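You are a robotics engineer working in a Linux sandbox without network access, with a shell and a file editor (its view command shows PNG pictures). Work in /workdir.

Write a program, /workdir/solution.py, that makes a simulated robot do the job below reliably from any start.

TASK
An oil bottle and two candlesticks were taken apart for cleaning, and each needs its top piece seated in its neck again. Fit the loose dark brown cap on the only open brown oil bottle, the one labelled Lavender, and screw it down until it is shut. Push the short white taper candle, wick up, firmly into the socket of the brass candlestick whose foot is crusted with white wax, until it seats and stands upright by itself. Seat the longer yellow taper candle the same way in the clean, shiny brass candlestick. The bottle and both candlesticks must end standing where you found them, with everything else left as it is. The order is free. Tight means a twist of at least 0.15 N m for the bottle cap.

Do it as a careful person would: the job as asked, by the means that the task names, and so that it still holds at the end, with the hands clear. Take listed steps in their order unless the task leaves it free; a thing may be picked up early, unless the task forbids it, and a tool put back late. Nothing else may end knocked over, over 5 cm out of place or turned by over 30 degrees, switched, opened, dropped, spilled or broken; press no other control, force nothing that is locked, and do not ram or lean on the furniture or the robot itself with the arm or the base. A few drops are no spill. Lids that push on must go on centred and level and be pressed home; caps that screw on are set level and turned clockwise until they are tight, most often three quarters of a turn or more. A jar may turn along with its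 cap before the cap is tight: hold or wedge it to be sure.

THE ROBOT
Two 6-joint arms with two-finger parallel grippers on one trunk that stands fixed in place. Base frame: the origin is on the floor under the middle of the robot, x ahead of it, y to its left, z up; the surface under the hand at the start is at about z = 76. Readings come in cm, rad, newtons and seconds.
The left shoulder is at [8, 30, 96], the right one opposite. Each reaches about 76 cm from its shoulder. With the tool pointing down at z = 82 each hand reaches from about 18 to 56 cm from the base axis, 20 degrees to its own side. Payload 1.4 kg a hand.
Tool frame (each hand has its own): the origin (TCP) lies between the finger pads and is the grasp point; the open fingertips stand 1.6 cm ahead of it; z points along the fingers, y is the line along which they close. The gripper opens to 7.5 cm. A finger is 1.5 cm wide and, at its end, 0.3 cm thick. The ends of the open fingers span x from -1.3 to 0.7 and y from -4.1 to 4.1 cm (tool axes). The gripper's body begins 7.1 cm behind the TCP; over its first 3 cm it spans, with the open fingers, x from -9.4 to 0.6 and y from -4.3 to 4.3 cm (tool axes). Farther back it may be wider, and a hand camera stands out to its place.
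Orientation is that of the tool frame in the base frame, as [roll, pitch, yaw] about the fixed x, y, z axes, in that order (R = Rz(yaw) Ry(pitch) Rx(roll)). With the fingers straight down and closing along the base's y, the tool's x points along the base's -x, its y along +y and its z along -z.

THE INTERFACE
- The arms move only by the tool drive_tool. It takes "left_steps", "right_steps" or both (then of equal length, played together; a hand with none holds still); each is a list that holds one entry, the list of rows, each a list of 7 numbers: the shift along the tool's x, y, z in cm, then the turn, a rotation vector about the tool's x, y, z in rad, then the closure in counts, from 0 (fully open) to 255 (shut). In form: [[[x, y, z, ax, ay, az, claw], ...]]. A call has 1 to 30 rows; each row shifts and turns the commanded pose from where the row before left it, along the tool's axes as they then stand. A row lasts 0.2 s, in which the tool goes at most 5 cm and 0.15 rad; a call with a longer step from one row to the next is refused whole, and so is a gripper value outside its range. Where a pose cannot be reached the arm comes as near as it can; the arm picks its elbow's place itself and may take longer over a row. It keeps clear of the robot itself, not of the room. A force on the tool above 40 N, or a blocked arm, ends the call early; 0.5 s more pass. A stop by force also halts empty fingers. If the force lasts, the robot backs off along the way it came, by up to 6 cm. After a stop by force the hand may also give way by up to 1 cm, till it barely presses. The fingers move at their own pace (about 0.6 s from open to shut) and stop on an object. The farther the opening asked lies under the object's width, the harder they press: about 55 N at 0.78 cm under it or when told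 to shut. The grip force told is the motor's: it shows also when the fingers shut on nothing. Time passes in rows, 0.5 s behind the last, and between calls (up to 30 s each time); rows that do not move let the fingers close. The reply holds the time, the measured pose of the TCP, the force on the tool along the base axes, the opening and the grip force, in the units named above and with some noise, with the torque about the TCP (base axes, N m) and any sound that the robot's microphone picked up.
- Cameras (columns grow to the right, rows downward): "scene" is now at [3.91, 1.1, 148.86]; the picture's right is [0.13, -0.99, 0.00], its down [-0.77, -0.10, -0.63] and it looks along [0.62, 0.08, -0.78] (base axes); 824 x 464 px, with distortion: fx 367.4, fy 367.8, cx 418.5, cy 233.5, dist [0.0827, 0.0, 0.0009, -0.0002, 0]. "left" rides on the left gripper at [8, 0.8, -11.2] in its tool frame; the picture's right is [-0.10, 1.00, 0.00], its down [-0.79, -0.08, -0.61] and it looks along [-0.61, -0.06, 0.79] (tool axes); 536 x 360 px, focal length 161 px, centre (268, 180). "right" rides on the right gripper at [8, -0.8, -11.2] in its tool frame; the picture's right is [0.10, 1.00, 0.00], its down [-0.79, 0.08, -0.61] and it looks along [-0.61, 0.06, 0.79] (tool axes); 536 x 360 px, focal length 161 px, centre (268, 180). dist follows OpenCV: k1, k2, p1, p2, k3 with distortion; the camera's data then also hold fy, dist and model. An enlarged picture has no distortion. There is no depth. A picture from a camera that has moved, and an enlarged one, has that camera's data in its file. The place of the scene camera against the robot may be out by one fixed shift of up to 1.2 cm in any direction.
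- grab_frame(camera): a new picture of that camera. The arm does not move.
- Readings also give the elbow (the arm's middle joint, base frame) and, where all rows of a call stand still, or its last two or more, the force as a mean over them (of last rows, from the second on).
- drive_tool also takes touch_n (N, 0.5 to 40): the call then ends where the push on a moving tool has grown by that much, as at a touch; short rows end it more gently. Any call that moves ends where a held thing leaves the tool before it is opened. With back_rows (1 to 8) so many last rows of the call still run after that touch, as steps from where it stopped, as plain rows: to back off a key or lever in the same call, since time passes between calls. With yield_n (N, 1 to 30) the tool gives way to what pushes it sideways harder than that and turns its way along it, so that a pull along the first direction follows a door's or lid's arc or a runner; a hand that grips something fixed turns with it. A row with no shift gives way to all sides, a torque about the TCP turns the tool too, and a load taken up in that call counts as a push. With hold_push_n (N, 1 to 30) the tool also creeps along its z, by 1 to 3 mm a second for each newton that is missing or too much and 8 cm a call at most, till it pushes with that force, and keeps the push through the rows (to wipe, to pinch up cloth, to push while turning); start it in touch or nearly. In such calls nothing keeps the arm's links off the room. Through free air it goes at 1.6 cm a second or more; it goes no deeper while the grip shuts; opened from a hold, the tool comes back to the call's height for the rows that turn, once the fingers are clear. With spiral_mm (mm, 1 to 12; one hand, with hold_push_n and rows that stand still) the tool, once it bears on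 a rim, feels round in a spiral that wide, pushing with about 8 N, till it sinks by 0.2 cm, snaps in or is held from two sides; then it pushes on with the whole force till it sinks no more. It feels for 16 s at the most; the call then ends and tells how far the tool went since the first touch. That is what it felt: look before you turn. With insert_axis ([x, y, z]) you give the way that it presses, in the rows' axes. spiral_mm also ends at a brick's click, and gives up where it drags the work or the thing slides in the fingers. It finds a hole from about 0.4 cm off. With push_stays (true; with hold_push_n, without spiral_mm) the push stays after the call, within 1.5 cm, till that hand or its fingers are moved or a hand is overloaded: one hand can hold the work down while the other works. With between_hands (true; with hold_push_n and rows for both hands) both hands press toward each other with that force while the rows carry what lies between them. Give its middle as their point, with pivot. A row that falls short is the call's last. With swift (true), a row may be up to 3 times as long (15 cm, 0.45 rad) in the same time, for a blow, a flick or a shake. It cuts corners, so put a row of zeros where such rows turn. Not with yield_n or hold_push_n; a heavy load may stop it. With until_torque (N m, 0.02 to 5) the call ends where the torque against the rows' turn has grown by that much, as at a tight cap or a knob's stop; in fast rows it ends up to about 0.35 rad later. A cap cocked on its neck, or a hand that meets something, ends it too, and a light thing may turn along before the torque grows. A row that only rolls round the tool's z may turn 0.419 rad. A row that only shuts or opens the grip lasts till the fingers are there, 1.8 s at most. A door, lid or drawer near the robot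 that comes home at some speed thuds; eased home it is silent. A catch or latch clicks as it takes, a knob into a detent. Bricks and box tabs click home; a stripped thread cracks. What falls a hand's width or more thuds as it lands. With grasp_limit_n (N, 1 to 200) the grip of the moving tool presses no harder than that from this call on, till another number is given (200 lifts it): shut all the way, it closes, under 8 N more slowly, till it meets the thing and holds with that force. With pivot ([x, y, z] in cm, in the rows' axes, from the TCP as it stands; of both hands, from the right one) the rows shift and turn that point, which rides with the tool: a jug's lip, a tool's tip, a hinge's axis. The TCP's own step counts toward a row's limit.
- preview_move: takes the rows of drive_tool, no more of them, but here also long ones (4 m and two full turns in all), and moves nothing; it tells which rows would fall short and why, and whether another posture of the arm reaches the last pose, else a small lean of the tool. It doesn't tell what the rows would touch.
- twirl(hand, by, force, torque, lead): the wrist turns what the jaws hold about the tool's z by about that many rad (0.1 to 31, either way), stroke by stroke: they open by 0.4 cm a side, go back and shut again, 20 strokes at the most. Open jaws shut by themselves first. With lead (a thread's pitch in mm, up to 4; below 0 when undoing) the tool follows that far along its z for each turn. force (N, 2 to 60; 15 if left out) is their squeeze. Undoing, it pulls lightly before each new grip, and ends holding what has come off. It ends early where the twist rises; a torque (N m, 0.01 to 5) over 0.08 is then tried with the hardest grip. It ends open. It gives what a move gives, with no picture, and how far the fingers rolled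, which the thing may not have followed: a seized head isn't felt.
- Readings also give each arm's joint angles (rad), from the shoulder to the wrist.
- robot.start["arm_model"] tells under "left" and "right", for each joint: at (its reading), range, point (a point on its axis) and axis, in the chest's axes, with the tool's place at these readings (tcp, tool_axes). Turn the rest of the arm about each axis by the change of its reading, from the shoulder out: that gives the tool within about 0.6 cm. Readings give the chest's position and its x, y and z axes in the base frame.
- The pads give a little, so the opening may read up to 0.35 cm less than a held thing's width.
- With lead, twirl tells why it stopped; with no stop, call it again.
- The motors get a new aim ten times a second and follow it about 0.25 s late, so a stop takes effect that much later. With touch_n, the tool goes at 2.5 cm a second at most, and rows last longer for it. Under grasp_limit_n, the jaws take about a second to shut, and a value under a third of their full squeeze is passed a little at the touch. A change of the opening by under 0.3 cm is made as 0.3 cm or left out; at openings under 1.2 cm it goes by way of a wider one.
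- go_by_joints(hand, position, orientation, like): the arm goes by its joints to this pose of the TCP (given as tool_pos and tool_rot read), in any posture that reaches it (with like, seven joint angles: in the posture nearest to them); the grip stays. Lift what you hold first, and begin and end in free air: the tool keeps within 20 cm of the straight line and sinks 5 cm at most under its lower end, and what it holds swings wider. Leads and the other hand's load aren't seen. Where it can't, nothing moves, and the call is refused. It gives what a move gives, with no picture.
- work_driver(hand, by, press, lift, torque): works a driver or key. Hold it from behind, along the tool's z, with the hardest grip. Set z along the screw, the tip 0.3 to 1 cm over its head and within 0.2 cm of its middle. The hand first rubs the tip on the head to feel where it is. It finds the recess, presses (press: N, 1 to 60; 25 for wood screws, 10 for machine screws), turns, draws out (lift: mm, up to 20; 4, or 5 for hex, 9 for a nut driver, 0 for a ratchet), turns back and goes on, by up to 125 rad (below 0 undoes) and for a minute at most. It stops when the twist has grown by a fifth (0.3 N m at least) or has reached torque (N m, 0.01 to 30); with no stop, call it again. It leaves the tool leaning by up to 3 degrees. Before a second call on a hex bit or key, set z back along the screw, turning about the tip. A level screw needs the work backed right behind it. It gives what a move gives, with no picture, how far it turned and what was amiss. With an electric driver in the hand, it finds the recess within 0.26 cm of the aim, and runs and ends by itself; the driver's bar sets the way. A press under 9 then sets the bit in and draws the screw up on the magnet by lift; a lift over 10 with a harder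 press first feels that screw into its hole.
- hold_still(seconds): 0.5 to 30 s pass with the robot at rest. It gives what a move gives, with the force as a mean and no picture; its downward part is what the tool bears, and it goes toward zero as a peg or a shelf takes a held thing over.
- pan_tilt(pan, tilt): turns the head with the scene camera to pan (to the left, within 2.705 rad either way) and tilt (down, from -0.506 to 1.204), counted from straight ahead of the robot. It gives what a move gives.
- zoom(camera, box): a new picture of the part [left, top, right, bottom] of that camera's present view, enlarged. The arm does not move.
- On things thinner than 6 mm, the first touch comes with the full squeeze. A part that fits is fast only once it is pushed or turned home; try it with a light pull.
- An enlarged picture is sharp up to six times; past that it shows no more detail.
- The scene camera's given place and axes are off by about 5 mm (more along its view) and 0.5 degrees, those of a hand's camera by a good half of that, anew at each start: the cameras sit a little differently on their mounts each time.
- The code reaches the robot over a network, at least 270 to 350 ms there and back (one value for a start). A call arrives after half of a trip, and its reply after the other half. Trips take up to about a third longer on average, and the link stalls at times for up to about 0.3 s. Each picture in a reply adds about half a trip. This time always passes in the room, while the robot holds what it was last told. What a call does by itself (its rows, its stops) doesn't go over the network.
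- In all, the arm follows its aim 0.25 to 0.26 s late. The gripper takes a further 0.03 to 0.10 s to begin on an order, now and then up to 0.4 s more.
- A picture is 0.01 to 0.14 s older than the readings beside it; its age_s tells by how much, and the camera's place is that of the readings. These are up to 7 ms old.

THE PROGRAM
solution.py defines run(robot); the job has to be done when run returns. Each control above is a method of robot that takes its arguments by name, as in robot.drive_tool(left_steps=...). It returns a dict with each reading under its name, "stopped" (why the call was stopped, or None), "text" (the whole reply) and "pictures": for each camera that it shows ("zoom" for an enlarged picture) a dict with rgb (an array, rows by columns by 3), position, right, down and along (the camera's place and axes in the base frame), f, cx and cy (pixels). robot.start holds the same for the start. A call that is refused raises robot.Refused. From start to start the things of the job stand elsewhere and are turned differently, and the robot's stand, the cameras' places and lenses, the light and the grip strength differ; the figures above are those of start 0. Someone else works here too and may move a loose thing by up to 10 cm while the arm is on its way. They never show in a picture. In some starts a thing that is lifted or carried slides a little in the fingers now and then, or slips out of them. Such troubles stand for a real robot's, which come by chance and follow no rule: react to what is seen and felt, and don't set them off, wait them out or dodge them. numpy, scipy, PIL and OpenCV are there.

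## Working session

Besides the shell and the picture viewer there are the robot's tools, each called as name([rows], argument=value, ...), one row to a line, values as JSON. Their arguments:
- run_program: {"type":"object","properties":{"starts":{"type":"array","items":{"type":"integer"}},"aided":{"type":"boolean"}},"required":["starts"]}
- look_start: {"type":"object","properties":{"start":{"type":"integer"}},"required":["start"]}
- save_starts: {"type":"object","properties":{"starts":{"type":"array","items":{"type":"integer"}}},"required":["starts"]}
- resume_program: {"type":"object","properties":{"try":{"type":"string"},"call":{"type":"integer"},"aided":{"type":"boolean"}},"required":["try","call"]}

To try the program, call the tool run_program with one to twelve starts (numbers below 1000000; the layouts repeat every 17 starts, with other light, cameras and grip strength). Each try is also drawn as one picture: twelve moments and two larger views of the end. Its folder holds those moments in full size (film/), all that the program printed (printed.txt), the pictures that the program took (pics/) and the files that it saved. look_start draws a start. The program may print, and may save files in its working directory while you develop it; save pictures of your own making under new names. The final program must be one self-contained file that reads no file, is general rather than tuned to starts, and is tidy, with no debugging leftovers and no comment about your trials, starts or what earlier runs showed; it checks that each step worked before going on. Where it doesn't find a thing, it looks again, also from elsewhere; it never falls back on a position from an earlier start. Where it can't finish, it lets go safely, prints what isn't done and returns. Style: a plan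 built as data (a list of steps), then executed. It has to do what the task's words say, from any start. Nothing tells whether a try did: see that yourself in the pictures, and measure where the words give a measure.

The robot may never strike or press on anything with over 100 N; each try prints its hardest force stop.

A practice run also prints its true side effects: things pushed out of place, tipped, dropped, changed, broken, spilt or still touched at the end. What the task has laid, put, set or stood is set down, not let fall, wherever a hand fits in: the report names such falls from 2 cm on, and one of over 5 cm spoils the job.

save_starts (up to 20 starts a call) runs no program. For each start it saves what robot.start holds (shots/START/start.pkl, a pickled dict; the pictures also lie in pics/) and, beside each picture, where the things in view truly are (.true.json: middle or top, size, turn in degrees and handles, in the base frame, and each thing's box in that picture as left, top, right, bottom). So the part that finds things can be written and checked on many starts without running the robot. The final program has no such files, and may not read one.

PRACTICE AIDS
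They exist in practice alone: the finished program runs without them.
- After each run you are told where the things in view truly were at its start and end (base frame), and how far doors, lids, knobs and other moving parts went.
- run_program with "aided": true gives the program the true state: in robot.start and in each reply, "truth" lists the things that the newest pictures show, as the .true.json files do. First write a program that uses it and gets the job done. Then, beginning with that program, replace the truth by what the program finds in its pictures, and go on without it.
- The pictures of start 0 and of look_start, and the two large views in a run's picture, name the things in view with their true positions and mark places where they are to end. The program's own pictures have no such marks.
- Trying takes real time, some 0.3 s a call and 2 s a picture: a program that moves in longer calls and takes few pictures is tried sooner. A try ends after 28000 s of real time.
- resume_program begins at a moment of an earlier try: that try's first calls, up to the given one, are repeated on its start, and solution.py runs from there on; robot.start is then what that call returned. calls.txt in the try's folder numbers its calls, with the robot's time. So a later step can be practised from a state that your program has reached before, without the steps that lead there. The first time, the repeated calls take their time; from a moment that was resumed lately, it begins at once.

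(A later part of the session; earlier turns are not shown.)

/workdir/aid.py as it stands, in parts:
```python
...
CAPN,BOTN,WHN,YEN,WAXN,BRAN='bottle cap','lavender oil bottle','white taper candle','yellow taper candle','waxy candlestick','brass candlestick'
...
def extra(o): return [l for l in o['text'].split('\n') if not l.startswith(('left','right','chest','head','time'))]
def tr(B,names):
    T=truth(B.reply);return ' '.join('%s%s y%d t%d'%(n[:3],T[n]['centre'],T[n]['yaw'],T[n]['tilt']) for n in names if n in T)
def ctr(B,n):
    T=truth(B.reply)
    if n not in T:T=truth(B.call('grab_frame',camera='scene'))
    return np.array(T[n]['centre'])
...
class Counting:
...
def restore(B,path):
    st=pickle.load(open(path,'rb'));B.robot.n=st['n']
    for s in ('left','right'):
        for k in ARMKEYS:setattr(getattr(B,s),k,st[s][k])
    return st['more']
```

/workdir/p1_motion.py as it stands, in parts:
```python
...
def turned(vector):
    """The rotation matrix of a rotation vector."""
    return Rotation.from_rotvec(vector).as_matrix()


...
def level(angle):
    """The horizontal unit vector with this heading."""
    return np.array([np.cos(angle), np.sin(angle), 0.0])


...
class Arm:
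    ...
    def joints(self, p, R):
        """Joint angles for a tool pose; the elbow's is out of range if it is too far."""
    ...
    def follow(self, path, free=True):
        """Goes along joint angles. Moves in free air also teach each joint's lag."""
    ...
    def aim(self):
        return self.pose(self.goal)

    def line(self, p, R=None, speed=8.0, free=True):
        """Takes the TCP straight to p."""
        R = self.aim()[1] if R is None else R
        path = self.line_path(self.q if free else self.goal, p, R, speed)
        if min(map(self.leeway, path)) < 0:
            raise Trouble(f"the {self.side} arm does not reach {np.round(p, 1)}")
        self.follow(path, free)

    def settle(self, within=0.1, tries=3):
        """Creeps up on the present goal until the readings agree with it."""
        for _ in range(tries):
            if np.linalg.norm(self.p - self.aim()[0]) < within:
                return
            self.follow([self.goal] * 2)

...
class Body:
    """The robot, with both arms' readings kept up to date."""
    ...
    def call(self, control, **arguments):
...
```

resume_program(try="018_start10", call=83, aided=true)

```text
start 10: the program crashed; ended at 284 s after 51 calls; force stops 0; side effects: lavender oil was pushed out of place; lavender oil is still touched; picture: runs/019_start10/film.png
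truly, at the start (base frame, cm): lavender oil bottle middle [42.1, -7.8, 80.0], turned -35.0 degrees; white taper candle middle [40.7, 25.0, 77.0], turned -90.0 degrees; waxy candlestick socket top [56.0, 17.0, 89.6], turned -89.0 degrees; yellow taper candle middle [38.5, -26.0, 77.0], turned -90.0 degrees; brass candlestick socket top [56.0, -18.0, 89.6], turned -97.0 degrees; brass candlestick middle [56.0, -18.0, 83.9], turned -90.0 degrees; waxy candlestick middle [56.0, 17.0, 83.9], turned -90.0 degrees; bottle cap middle [39.0, 8.0, 77.1], turned -90.0 degrees; shelter card middle [61.4, 41.1, 76.2], its own corners [[54.0, 45.5, 76.1], [54.6, 35.8, 76.1], [68.8, 36.7, 76.1], [68.2, 46.4, 76.1]], 100% lying open; purple stone middle [62.5, 41.0, 77.0], turned 145.0 degrees; trust card middle [62.0, -42.6, 76.9], its own corners [[54.8, -37.9, 76.8], [55.0, -47.5, 76.8], [69.2, -47.3, 76.9], [69.0, -37.6, 76.9]], 100% lying open; renewal card middle [61.9, 54.9, 76.2], its own corners [[55.2, 60.3, 76.1], [54.5, 50.6, 76.1], [68.6, 49.5, 76.1], [69.4, 59.2, 76.1]], 100% lying open; marbled begin card middle [61.4, -4.1, 76.1], its own corners [[55.5, 2.1, 76.0], [53.4, -7.4, 76.0], [67.3, -10.4, 76.0], [69.3, -0.9, 76.1]], 100% lying open; pink stone middle [63.0, 55.0, 77.0], turned -74.0 degrees; marbled listen card middle [62.5, -56.5, 76.1], its own corners [[54.9, -52.4, 76.0], [55.9, -62.1, 76.0], [70.1, -60.6, 76.0], [69.1, -50.9, 76.0]], 100% lying open; lighter trigger middle [75.4, -38.4, 76.9], slid to -0.0 (shut 0.0, open 0.9)
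truly, at the end (base frame, cm): lavender oil bottle middle [34.7, 16.5, 89.9], turned -12.0 degrees; white taper candle middle [40.7, 25.0, 77.0], turned -90.0 degrees; waxy candlestick socket top [56.0, 17.0, 89.6], turned -89.0 degrees; brass candlestick socket top [56.0, -18.0, 89.6], turned -97.0 degrees; bottle cap middle [34.6, 16.5, 93.4], turned -176.0 degrees; waxy candlestick middle [56.0, 17.0, 83.9], turned -90.0 degrees; marbled begin card middle [61.4, -4.1, 76.1], its own corners [[55.5, 2.1, 76.0], [53.4, -7.4, 76.0], [67.3, -10.4, 76.0], [69.3, -0.9, 76.1]], 100% lying open; marbled breathe card middle [64.4, -2.7, 76.0], its own corners [[56.7, 1.1, 76.0], [58.1, -8.5, 76.0], [72.1, -6.5, 76.0], [70.7, 3.1, 76.0]], 100% lying open; rain card middle [61.5, 40.9, 76.1], its own corners [[54.1, 45.3, 76.1], [54.7, 35.6, 76.1], [68.9, 36.6, 76.1], [68.2, 46.3, 76.1]], 100% lying open; shelter card middle [61.4, 41.1, 76.2], its own corners [[54.0, 45.5, 76.1], [54.6, 35.8, 76.1], [68.8, 36.7, 76.1], [68.2, 46.4, 76.1]], 100% lying open; purple stone middle [62.5, 41.0, 77.0], turned 145.0 degrees; brass candlestick middle [56.0, -18.0, 83.9], turned -90.0 degrees; hive card middle [74.6, 8.1, 76.8], its own corners [[66.4, 10.7, 77.1], [69.2, 1.5, 76.3], [82.8, 5.6, 76.4], [80.0, 14.8, 77.1]], 100% lying open; summit card middle [75.9, 7.3, 76.6], its own corners [[69.9, 13.5, 77.2], [72.3, -0.5, 76.1], [81.9, 1.2, 76.1], [79.4, 15.2, 77.1]], 100% lying open; jasper chip middle [76.6, 19.7, 76.3], turned -70.0 degrees; green stone middle [77.7, 14.6, 76.4], turned -52.0 degrees
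truly, parts that move: lighter trigger slides from 0 (shut) to 9 (open) mm: -0 at the start, -0 to -0 on the way, -0 at the end
l [-0.1  0.   3.6] lav[35.9, 15.8, 89.9] y-15 t2 bot[35.8, 15.8, 93.5] y-180 t3 Tz -0.55 0.53 Hz 0.52 -0.44 
turn C [35.85 15.91 94.36] H [35.76 15.4  87.43] rel [-0.1  0.1  3.5] lav[35.9, 15.8, 89.9] y-16 t2 bot[35.8, 15.9, 93.4] y180 t2 Tz -0.69 0.70 Hz 0.56 -0.57 
turn C [35.86 16.05 94.35] H [35.71 15.43 87.4 ] rel [-0.1  0.   3.5] lav[35.9, 15.9, 89.9] y-16 t2 bot[35.8, 15.9, 93.4] y180 t2 Tz -0.53 0.58 Hz 0.54 -0.42 
turn C [36.02 16.3  94.36] H [35.79 15.38 87.4 ] rel [-0.1  0.   3.5] lav[36.0, 15.8, 89.9] y-16 t1 bot[35.9, 15.8, 93.4] y179 t1 Tz -0.68 0.69 Hz 0.68 -0.51 
turn C [36.21 16.21 94.42] H [35.8  15.41 87.47] rel [-0.1  0.   3.5] lav[36.0, 15.8, 90.0] y-16 t2 bot[35.9, 15.8, 93.5] y179 t2 Tz -0.49 0.59 Hz 0.62 -0.52 
MARK s2 125
open C [36.02 16.12 94.4 ] H [35.4  15.64 87.47] rel [-0.1  0.   3.5] lav[35.6, 16.1, 90.0] y-15 t1 bot[35.5, 16.1, 93.5] y-178 t1 Tz 0.04 0.06 Hz 0.22 -0.12 
back C [35.68 16.22 94.48] H [35.4  15.65 87.49] rel [-0.1  0.   3.5] lav[35.6, 16.1, 90.0] y-15 t1 bot[35.5, 16.1, 93.5] y-178 t1 Tz 0.01 -0.12 Hz 0.23 -0.09 
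shut C [35.58 16.21 94.5 ] H [35.44 15.62 87.5 ] rel [-0.1  0.   3.5] lav[35.7, 16.0, 90.0] y-15 t1 bot[35.6, 16.0, 93.5] y-178 t1 Tz -0.10 -0.04 Hz 0.20 -0.02 
turn C [35.95 16.07 94.36] H [35.72 15.44 87.37] rel [-0.2  0.   3.5] lav[36.0, 15.8, 89.9] y-16 t2 bot[35.8, 15.8, 93.4] y180 t2 Tz -0.43 0.59 Hz 0.50 -0.42 
turn C [36.16 16.07 94.4 ] H [35.75 15.43 87.4 ] rel [-0.2  0.   3.5] lav[36.0, 15.8, 89.9] y-16 t2 bot[35.8, 15.8, 93.4] y180 t3 Tz -0.52 0.67 Hz 0.51 -0.59 
turn C [36.51 15.98 94.46] H [35.37 15.66 87.43] rel [-0.1  0.   3.5] lav[35.5, 16.1, 89.9] y-15 t2 bot[35.4, 16.1, 93.4] y-178 t2 Tz -0.16 0.30 Hz 0.19 -0.26 
Traceback (most recent call last):
  File "solution.py", line 303, in run
    C.line(C.aim()[0],turned([0,0,-.47])@C.aim()[1],free=False);rep2('turn')
    ~~~~~~^^^^^^^^^^^^^^^^^^^^^^^^^^^^^^^^^^^^^^^^^^^^^^^^^^^^^
  File "solution.py", line 210, in line
    self.follow(path, free)
    ~~~~~~~~~~~^^^^^^^^^^^^
  File "solution.py", line 177, in follow
    raise Trouble(f"the {self.side} arm was stopped: {stopped}")
<run_path>.Trouble: the left arm was stopped: stopped in row 10 (left hand): the held thing left the tool; the commanded pose is now the measured one
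```

```bash
cd /workdir; cat runs/019_start10/printed.txt | cut -c1-230 | grep -v '^ *$'
```

```text
open C [35.78 16.22 94.73] H [35.34 15.62 87.53] rel [-0.1  0.   3.9] lav[35.6, 16.0, 90.0] y-13 t1 bot[35.5, 16.0, 93.9] y171 t1 Tz 0.07 0.06 Hz 0.00 0.01 
back C [35.57 16.21 94.87] H [35.35 15.65 87.57] rel [-0.1  0.1  3.8] lav[35.6, 16.0, 90.1] y-13 t1 bot[35.5, 16.1, 93.9] y171 t1 Tz 0.01 -0.03 Hz 0.00 -0.03 
shut C [35.55 16.23 94.92] H [35.37 15.64 87.57] rel [0.  0.  3.8] lav[35.6, 16.0, 90.1] y-13 t1 bot[35.6, 16.0, 93.9] y171 t1 Tz -0.04 0.01 Hz 0.08 0.03 
turn C [35.59 16.24 94.75] H [35.3  15.62 87.44] rel [-0.1  0.1  3.8] lav[35.6, 16.0, 89.9] y-13 t1 bot[35.5, 16.1, 93.7] y145 t1 Tz 0.02 0.12 Hz 0.03 0.01 
turn C [35.61 16.15 94.72] H [35.29 15.63 87.45] rel [-0.1  0.   3.7] lav[35.6, 16.0, 90.0] y-13 t1 bot[35.5, 16.0, 93.7] y118 t1 Tz -0.08 0.04 Hz 0.02 0.01 
turn C [35.64 16.11 94.73] H [35.28 15.65 87.48] rel [-0.1  0.   3.7] lav[35.6, 16.0, 90.0] y-13 t1 bot[35.5, 16.0, 93.7] y91 t1 Tz -0.06 0.08 Hz 0.12 -0.03 
turn C [35.64 16.09 94.7 ] H [35.26 15.67 87.48] rel [-0.1  0.   3.7] lav[35.6, 16.1, 90.0] y-13 t1 bot[35.5, 16.1, 93.7] y64 t1 Tz -0.06 0.12 Hz 0.04 0.04 
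turn C [35.69 16.02 94.73] H [35.33 15.65 87.53] rel [-0.1  0.   3.7] lav[35.6, 16.0, 90.0] y-13 t1 bot[35.5, 16.0, 93.7] y38 t1 Tz -0.13 0.05 Hz 0.08 0.00 
turn C [35.69 16.03 94.7 ] H [35.34 15.64 87.53] rel [-0.1  0.   3.7] lav[35.6, 16.0, 90.0] y-13 t1 bot[35.5, 16.0, 93.7] y10 t1 Tz -0.08 0.06 Hz 0.04 -0.05 
turn C [35.62 16.07 94.74] H [35.32 15.66 87.56] rel [-0.1  0.   3.6] lav[35.6, 16.1, 90.1] y-13 t1 bot[35.5, 16.1, 93.7] y-17 t2 Tz -0.03 0.13 Hz 0.05 -0.08 
MARK s0 98
open C [35.61 16.02 94.72] H [35.32 15.66 87.56] rel [-0.1  0.   3.6] lav[35.6, 16.1, 90.1] y-13 t1 bot[35.5, 16.1, 93.7] y-17 t1 Tz -0.01 0.08 Hz 0.05 0.04 
back C [35.6  16.35 94.67] H [35.33 15.66 87.58] rel [-0.1  0.   3.7] lav[35.6, 16.1, 90.1] y-13 t1 bot[35.5, 16.1, 93.8] y-17 t1 Tz -0.02 -0.03 Hz 0.04 0.01 
shut C [35.49 16.45 94.68] H [35.32 15.67 87.59] rel [-0.1  0.   3.7] lav[35.6, 16.1, 90.1] y-13 t1 bot[35.5, 16.1, 93.8] y-17 t1 Tz 0.02 0.00 Hz 0.02 -0.03 
turn C [35.56 16.35 94.44] H [35.27 15.65 87.38] rel [-0.1  0.   3.6] lav[35.5, 16.1, 89.9] y-13 t1 bot[35.4, 16.1, 93.5] y-44 t1 Tz 0.04 0.05 Hz 0.03 -0.05 
turn C [35.59 16.26 94.42] H [35.23 15.68 87.41] rel [-0.1  0.   3.6] lav[35.5, 16.1, 89.9] y-13 t1 bot[35.4, 16.1, 93.5] y-70 t1 Tz -0.05 0.10 Hz 0.00 -0.06 
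turn C [35.7  16.34 94.45] H [35.22 15.7  87.45] rel [0.  0.1 3.5] lav[35.4, 16.1, 90.0] y-12 t1 bot[35.4, 16.2, 93.5] y-98 t1 Tz 0.02 0.13 Hz 0.06 0.00 
turn C [35.7  16.13 94.44] H [35.23 15.7  87.47] rel [-0.1  0.   3.6] lav[35.5, 16.1, 90.0] y-13 t1 bot[35.4, 16.1, 93.6] y-124 t1 Tz -0.05 0.07 Hz 0.05 -0.03 
turn C [35.74 16.11 94.39] H [35.27 15.67 87.45] rel [0.  0.  3.5] lav[35.5, 16.1, 90.0] y-13 t1 bot[35.5, 16.1, 93.5] y-151 t1 Tz -0.02 0.12 Hz 0.06 -0.10 
turn C [35.69 15.9  94.42] H [35.36 15.64 87.5 ] rel [-0.1  0.   3.5] lav[35.6, 16.1, 90.0] y-13 t1 bot[35.5, 16.1, 93.5] y-177 t1 Tz -0.30 0.32 Hz 0.13 -0.21 
turn C [35.96 16.11 94.51] H [35.64 15.51 87.57] rel [-0.1  0.   3.5] lav[35.9, 15.9, 90.1] y-15 t2 bot[35.8, 15.9, 93.6] y-179 t2 Tz -0.45 0.61 Hz 0.49 -0.49 
MARK s1 113
open C [35.94 16.11 94.51] H [35.41 15.63 87.58] rel [0.  0.  3.5] lav[35.6, 16.0, 90.1] y-14 t2 bot[35.6, 16.0, 93.6] y-178 t2 Tz -0.01 0.09 Hz 0.25 -0.08 
back C [35.7  16.23 94.61] H [35.41 15.65 87.6 ] rel [-0.1  0.   3.5] lav[35.6, 16.0, 90.1] y-14 t2 bot[35.5, 16.0, 93.6] y-178 t2 Tz 0.03 -0.08 Hz 0.19 -0.08 
shut C [35.6  16.21 94.58] H [35.44 15.63 87.61] rel [-0.1  0.   3.5] lav[35.7, 16.0, 90.1] y-14 t2 bot[35.6, 16.0, 93.6] y-178 t2 Tz -0.04 0.00 Hz 0.21 -0.07 
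turn C [35.97 16.01 94.31] H [35.74 15.39 87.39] rel [-0.1  0.   3.5] lav[36.0, 15.8, 89.9] y-16 t2 bot[35.9, 15.8, 93.4] y-180 t2 Tz -0.43 0.59 Hz 0.51 -0.38 
turn C [36.05 15.95 94.37] H [35.76 15.4  87.43] rel [-0.2  0.   3.5] lav[36.0, 15.8, 89.9] y-16 t2 bot[35.8, 15.8, 93.4] y-180 t3 Tz -0.71 0.65 Hz 0.46 -0.57 
turn C [35.88 15.92 94.38] H [35.73 15.42 87.43] rel [-0.1  0.   3.6] lav[35.9, 15.8, 89.9] y-15 t2 bot[35.8, 15.8, 93.5] y-180 t3 Tz -0.55 0.53 Hz 0.52 -0.44 
turn C [35.85 15.91 94.36] H [35.76 15.4  87.43] rel [-0.1  0.1  3.5] lav[35.9, 15.8, 89.9] y-16 t2 bot[35.8, 15.9, 93.4] y180 t2 Tz -0.69 0.70 Hz 0.56 -0.57 
turn C [35.86 16.05 94.35] H [35.71 15.43 87.4 ] rel [-0.1  0.   3.5] lav[35.9, 15.9, 89.9] y-16 t2 bot[35.8, 15.9, 93.4] y180 t2 Tz -0.53 0.58 Hz 0.54 -0.42 
turn C [36.02 16.3  94.36] H [35.79 15.38 87.4 ] rel [-0.1  0.   3.5] lav[36.0, 15.8, 89.9] y-16 t1 bot[35.9, 15.8, 93.4] y179 t1 Tz -0.68 0.69 Hz 0.68 -0.51 
turn C [36.21 16.21 94.42] H [35.8  15.41 87.47] rel [-0.1  0.   3.5] lav[36.0, 15.8, 90.0] y-16 t2 bot[35.9, 15.8, 93.5] y179 t2 Tz -0.49 0.59 Hz 0.62 -0.52 
MARK s2 125
open C [36.02 16.12 94.4 ] H [35.4  15.64 87.47] rel [-0.1  0.   3.5] lav[35.6, 16.1, 90.0] y-15 t1 bot[35.5, 16.1, 93.5] y-178 t1 Tz 0.04 0.06 Hz 0.22 -0.12 
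back C [35.68 16.22 94.48] H [35.4  15.65 87.49] rel [-0.1  0.   3.5] lav[35.6, 16.1, 90.0] y-15 t1 bot[35.5, 16.1, 93.5] y-178 t1 Tz 0.01 -0.12 Hz 0.23 -0.09 
shut C [35.58 16.21 94.5 ] H [35.44 15.62 87.5 ] rel [-0.1  0.   3.5] lav[35.7, 16.0, 90.0] y-15 t1 bot[35.6, 16.0, 93.5] y-178 t1 Tz -0.10 -0.04 Hz 0.20 -0.02 
turn C [35.95 16.07 94.36] H [35.72 15.44 87.37] rel [-0.2  0.   3.5] lav[36.0, 15.8, 89.9] y-16 t2 bot[35.8, 15.8, 93.4] y180 t2 Tz -0.43 0.59 Hz 0.50 -0.42 
turn C [36.16 16.07 94.4 ] H [35.75 15.43 87.4 ] rel [-0.2  0.   3.5] lav[36.0, 15.8, 89.9] y-16 t2 bot[35.8, 15.8, 93.4] y180 t3 Tz -0.52 0.67 Hz 0.51 -0.59 
turn C [36.51 15.98 94.46] H [35.37 15.66 87.43] rel [-0.1  0.   3.5] lav[35.5, 16.1, 89.9] y-15 t2 bot[35.4, 16.1, 93.4] y-178 t2 Tz -0.16 0.30 Hz 0.19 -0.26 
Traceback (most recent call last):
  File "solution.py", line 303, in run
    C.line(C.aim()[0],turned([0,0,-.47])@C.aim()[1],free=False);rep2('turn')
    ~~~~~~^^^^^^^^^^^^^^^^^^^^^^^^^^^^^^^^^^^^^^^^^^^^^^^^^^^^^
  File "solution.py", line 210, in line
    self.follow(path, free)
    ~~~~~~~~~~~^^^^^^^^^^^^
  File "solution.py", line 177, in follow
    raise Trouble(f"the {self.side} arm was stopped: {stopped}")
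<run_path>.Trouble: the left arm was stopped: stopped in row 10 (left hand): the held thing left the tool; the commanded pose is now the measured one
```

```bash
cd /workdir
cat > e.py <<'EOF'
def run(robot):
    B=Body(Counting(robot));C,H=B.left,B.right;N=[BOTN,CAPN];restore(B,'/workdir/runs/018_start10/mark_over.pkl')
    B.call('grab_frame',camera='scene')
    rel=lambda:ctr(B,CAPN)-ctr(B,BOTN)
    rep2=lambda t:print(t,'C',C.p,'H',H.p,'rel',rel(),tr(B,N),extra(B.reply) or '')
    z0=H.p[2];rng=np.random.default_rng(1)
    def down(d=.2):
        for k in range(8):
            C.line(C.aim()[0]-[0,0,.25],speed=2,free=False)
            if H.p[2]<z0-d or rel()[2]<4.6:break
    def again(off):
        C.line(C.aim()[0]+[0,0,6.-rel()[2]],free=False);H.settle();C.line(C.p+np.r_[off,5.5]-rel());C.settle()
    again([.5,0]);z0=H.p[2];down();rep2('down');p,R=C.aim()
    for d in ([0,.2],[0,.4],[0,.6],[0,.3],[0,0],[0,-.3],[0,0],[.2,0],[.4,0],[.2,0],[0,0],[-.2,0]):
        C.line(p+np.r_[d,0],free=False);rep2(str(d))
    for k in range(6):
        again([.1,.2,.3][k%3]*level(rng.uniform(0,7))[:2]);z0=H.p[2];down();rep2('\ndown');p,R=C.aim()
        for n in range(2):
            if rel()[2]<5:break
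            t=np.arange(1,57)/56;r=.45*np.sqrt(t);a=2*np.pi*7*t**.7;spin=.45*(1-np.cos(2*np.pi*3*t))
            C.follow([C.joints(p+x*level(y),turned([0,0,s])@R) for x,y,s in zip(r,a,spin)]+[C.joints(p,R)]*2,free=False);rep2('wiggle')
    print(' '*2000)
EOF
cat p1_motion.py aid.py e.py > solution.py
```

```text
(no output)
```

resume_program(try="018_start10", call=64, aided=true)

```text
start 10: the program ran to its end; ended at 345 s after 107 calls; force stops 0; side effects: lavender oil was pushed out of place; lavender oil is still touched; lavender oil/cap is still touched; picture: runs/020_start10/film.png
truly, at the start (base frame, cm): lavender oil bottle middle [42.1, -7.8, 80.0], turned -35.0 degrees; white taper candle middle [40.7, 25.0, 77.0], turned -90.0 degrees; waxy candlestick socket top [56.0, 17.0, 89.6], turned -89.0 degrees; yellow taper candle middle [38.5, -26.0, 77.0], turned -90.0 degrees; brass candlestick socket top [56.0, -18.0, 89.6], turned -97.0 degrees; brass candlestick middle [56.0, -18.0, 83.9], turned -90.0 degrees; waxy candlestick middle [56.0, 17.0, 83.9], turned -90.0 degrees; bottle cap middle [39.0, 8.0, 77.1], turned -90.0 degrees; shelter card middle [61.4, 41.1, 76.2], its own corners [[54.0, 45.5, 76.1], [54.6, 35.8, 76.1], [68.8, 36.7, 76.1], [68.2, 46.4, 76.1]], 100% lying open; purple stone middle [62.5, 41.0, 77.0], turned 145.0 degrees; trust card middle [62.0, -42.6, 76.9], its own corners [[54.8, -37.9, 76.8], [55.0, -47.5, 76.8], [69.2, -47.3, 76.9], [69.0, -37.6, 76.9]], 100% lying open; renewal card middle [61.9, 54.9, 76.2], its own corners [[55.2, 60.3, 76.1], [54.5, 50.6, 76.1], [68.6, 49.5, 76.1], [69.4, 59.2, 76.1]], 100% lying open; marbled begin card middle [61.4, -4.1, 76.1], its own corners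 [[55.5, 2.1, 76.0], [53.4, -7.4, 76.0], [67.3, -10.4, 76.0], [69.3, -0.9, 76.1]], 100% lying open; pink stone middle [63.0, 55.0, 77.0], turned -74.0 degrees; marbled listen card middle [62.5, -56.5, 76.1], its own corners [[54.9, -52.4, 76.0], [55.9, -62.1, 76.0], [70.1, -60.6, 76.0], [69.1, -50.9, 76.0]], 100% lying open; lighter trigger middle [75.4, -38.4, 76.9], slid to -0.0 (shut 0.0, open 0.9)
truly, at the end (base frame, cm): lavender oil bottle middle [35.5, 16.2, 90.5], turned -13.0 degrees; white taper candle middle [40.7, 25.0, 77.0], turned -90.0 degrees; waxy candlestick socket top [56.0, 17.0, 89.6], turned -89.0 degrees; yellow taper candle middle [38.5, -26.0, 77.0], turned -90.0 degrees; brass candlestick socket top [56.0, -18.0, 89.6], turned -97.0 degrees; bottle cap middle [35.4, 16.1, 95.4], turned -85.0 degrees; waxy candlestick middle [56.0, 17.0, 83.9], turned -90.0 degrees; marbled begin card middle [61.4, -4.1, 76.1], its own corners [[55.5, 2.1, 76.0], [53.4, -7.4, 76.0], [67.3, -10.4, 76.0], [69.3, -0.9, 76.1]], 100% lying open; marbled breathe card middle [64.4, -2.7, 76.0], its own corners [[56.7, 1.1, 76.0], [58.1, -8.5, 76.0], [72.1, -6.5, 76.0], [70.7, 3.1, 76.0]], 100% lying open; rain card middle [61.5, 40.9, 76.1], its own corners [[54.1, 45.3, 76.1], [54.7, 35.6, 76.1], [68.9, 36.6, 76.1], [68.2, 46.3, 76.1]], 100% lying open; shelter card middle [61.4, 41.1, 76.2], its own corners [[54.0, 45.5, 76.1], [54.6, 35.8, 76.1], [68.8, 36.7, 76.1], [68.2, 46.4, 76.1]], 100% lying open; purple stone middle [62.5, 41.0, 77.0], turned 145.0 degrees; brass candlestick middle [56.0, -18.0, 83.9], turned -90.0 degrees; hive card middle [74.6, 8.1, 76.8], its own corners [[66.4, 10.7, 77.1], [69.2, 1.5, 76.3], [82.8, 5.6, 76.4], [80.0, 14.8, 77.1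]], 100% lying open; summit card middle [75.9, 7.3, 76.6], its own corners [[69.9, 13.5, 77.2], [72.3, -0.5, 76.1], [81.9, 1.2, 76.1], [79.4, 15.2, 77.1]], 100% lying open; jasper chip middle [76.6, 19.7, 76.3], turned -70.0 degrees
truly, parts that move: lighter trigger slides from 0 (shut) to 9 (open) mm: -0 at the start, -0 to -0 on the way, -0 at the end
35.28 15.63 88.06] rel [-0.2  0.   4.9] lav[35.5, 16.1, 90.6] y-13 t1 bot[35.3, 16.1, 95.5] y-85 t1 

down C [35.36 16.27 96.36] H [35.27 15.6  87.77] rel [-0.2 -0.1  5.2] lav[35.5, 16.1, 90.2] y-13 t1 bot[35.3, 16.0, 95.4] y-85 t1 
wiggle C [35.21 16.08 96.46] H [35.27 15.65 87.78] rel [-0.3 -0.1  5.1] lav[35.5, 16.1, 90.3] y-13 t1 bot[35.2, 16.0, 95.4] y-86 t1 
wiggle C [35.41 16.2  96.37] H [35.3  15.72 88.01] rel [-0.1 -0.1  4.9] lav[35.5, 16.2, 90.5] y-13 t1 bot[35.4, 16.1, 95.4] y-85 t1
```

```bash
cd /workdir; cat runs/020_start10/printed.txt | cut -c1-230 | grep -v '^ *$'
```

```text
down C [36.3  16.43 96.4 ] H [35.22 15.67 87.82] rel [0.6 0.1 5.1] lav[35.6, 16.1, 90.3] y-12 t0 bot[36.2, 16.2, 95.4] y-86 t1 
[0, 0.2] C [36.31 16.47 96.38] H [35.21 15.66 87.78] rel [0.6 0.1 5.2] lav[35.6, 16.1, 90.2] y-12 t1 bot[36.2, 16.2, 95.4] y-86 t1 
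[0, 0.4] C [36.26 16.67 96.38] H [35.2  15.67 87.78] rel [0.6 0.3 5.2] lav[35.6, 16.1, 90.2] y-12 t1 bot[36.2, 16.4, 95.4] y-86 t1 
[0, 0.6] C [36.26 16.81 96.38] H [35.2  15.67 87.78] rel [0.6 0.4 5.2] lav[35.6, 16.1, 90.2] y-12 t1 bot[36.2, 16.5, 95.4] y-86 t1 
[0, 0.3] C [36.24 16.74 96.36] H [35.2  15.67 87.78] rel [0.6 0.4 5.2] lav[35.6, 16.1, 90.2] y-12 t1 bot[36.2, 16.5, 95.4] y-86 t1 
[0, 0] C [36.23 16.59 96.36] H [35.21 15.66 87.78] rel [0.6 0.4 5.2] lav[35.6, 16.1, 90.2] y-12 t1 bot[36.2, 16.5, 95.4] y-86 t1 
[0, -0.3] C [36.25 16.47 96.38] H [35.23 15.65 87.78] rel [0.7 0.3 5.2] lav[35.6, 16.1, 90.2] y-12 t1 bot[36.3, 16.4, 95.4] y-86 t1 
[0, 0] C [36.34 16.53 96.41] H [35.23 15.65 87.78] rel [0.7 0.2 5.2] lav[35.6, 16.1, 90.2] y-12 t1 bot[36.3, 16.3, 95.4] y-86 t1 
[0.2, 0] C [36.34 16.48 96.39] H [35.23 15.66 87.79] rel [0.7 0.1 5.2] lav[35.6, 16.1, 90.2] y-12 t1 bot[36.3, 16.2, 95.4] y-86 t1 
[0.4, 0] C [36.53 16.41 96.37] H [35.24 15.65 87.78] rel [0.9 0.2 5.2] lav[35.6, 16.0, 90.2] y-13 t1 bot[36.5, 16.2, 95.4] y-86 t1 
[0.2, 0] C [36.47 16.31 96.37] H [35.23 15.65 87.78] rel [0.9 0.1 5.2] lav[35.6, 16.1, 90.2] y-13 t1 bot[36.5, 16.2, 95.4] y-86 t1 
[0, 0] C [36.42 16.3  96.38] H [35.23 15.65 87.78] rel [0.8 0.1 5.2] lav[35.6, 16.1, 90.2] y-13 t1 bot[36.4, 16.2, 95.4] y-86 t1 
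[-0.2, 0] C [36.27 16.31 96.39] H [35.23 15.65 87.79] rel [0.7 0.1 5.2] lav[35.6, 16.1, 90.2] y-13 t1 bot[36.3, 16.2, 95.4] y-86 t1 
down C [35.61 16.18 96.25] H [35.36 15.51 87.66] rel [0.1 0.  5.1] lav[35.5, 16.0, 90.1] y-12 t1 bot[35.6, 16.0, 95.2] y-86 t1 
wiggle C [35.65 16.19 96.04] H [35.39 15.51 87.85] rel [0.  0.  4.7] lav[35.6, 16.0, 90.3] y-13 t0 bot[35.6, 16.0, 95.0] y-86 t1 
down C [35.94 16.28 96.24] H [35.23 15.54 87.61] rel [0.3 0.  5.2] lav[35.6, 16.0, 90.1] y-13 t1 bot[35.9, 16.0, 95.3] y-86 t1 
wiggle C [36.01 16.31 96.14] H [35.19 15.49 87.45] rel [0.5 0.3 5.1] lav[35.5, 15.9, 90.0] y-13 t1 bot[36.0, 16.2, 95.1] y-86 t1 
wiggle C [36.02 16.19 96.03] H [35.18 15.47 87.37] rel [0.4 0.1 5.1] lav[35.5, 15.9, 89.9] y-13 t1 bot[35.9, 16.0, 95.0] y-86 t1 
down C [35.82 16.73 96.24] H [35.29 15.66 87.66] rel [0.1 0.4 5.2] lav[35.6, 16.1, 90.1] y-13 t1 bot[35.7, 16.5, 95.3] y-86 t0 
wiggle C [35.71 16.43 96.26] H [35.34 15.72 87.75] rel [0.  0.1 5. ] lav[35.6, 16.2, 90.2] y-13 t1 bot[35.6, 16.3, 95.2] y-86 t0 
wiggle C [35.68 16.48 96.43] H [35.35 15.79 87.91] rel [0.  0.1 5. ] lav[35.6, 16.2, 90.4] y-13 t1 bot[35.6, 16.3, 95.4] y-86 t0 
down C [35.73 16.26 96.18] H [35.25 15.57 87.6 ] rel [0.2 0.1 5.1] lav[35.5, 16.0, 90.1] y-13 t1 bot[35.7, 16.1, 95.2] y-86 t0 
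wiggle C [35.74 16.12 96.23] H [35.26 15.51 87.6 ] rel [ 0.2 -0.1  5.1] lav[35.5, 16.0, 90.1] y-13 t1 bot[35.7, 15.9, 95.2] y-86 t1 
wiggle C [35.72 16.07 96.33] H [35.27 15.49 87.75] rel [ 0.2 -0.1  5.1] lav[35.5, 16.0, 90.2] y-13 t1 bot[35.7, 15.9, 95.3] y-85 t0 
down C [35.44 16.38 96.47] H [35.32 15.58 87.88] rel [-0.3  0.1  5.1] lav[35.6, 16.0, 90.4] y-13 t1 bot[35.3, 16.1, 95.5] y-86 t0 
wiggle C [35.38 16.18 96.47] H [35.28 15.63 88.06] rel [-0.2  0.   4.9] lav[35.5, 16.1, 90.6] y-13 t1 bot[35.3, 16.1, 95.5] y-85 t1 
down C [35.36 16.27 96.36] H [35.27 15.6  87.77] rel [-0.2 -0.1  5.2] lav[35.5, 16.1, 90.2] y-13 t1 bot[35.3, 16.0, 95.4] y-85 t1 
wiggle C [35.21 16.08 96.46] H [35.27 15.65 87.78] rel [-0.3 -0.1  5.1] lav[35.5, 16.1, 90.3] y-13 t1 bot[35.2, 16.0, 95.4] y-86 t1 
wiggle C [35.41 16.2  96.37] H [35.3  15.72 88.01] rel [-0.1 -0.1  4.9] lav[35.5, 16.2, 90.5] y-13 t1 bot[35.4, 16.1, 95.4] y-85 t1 
```

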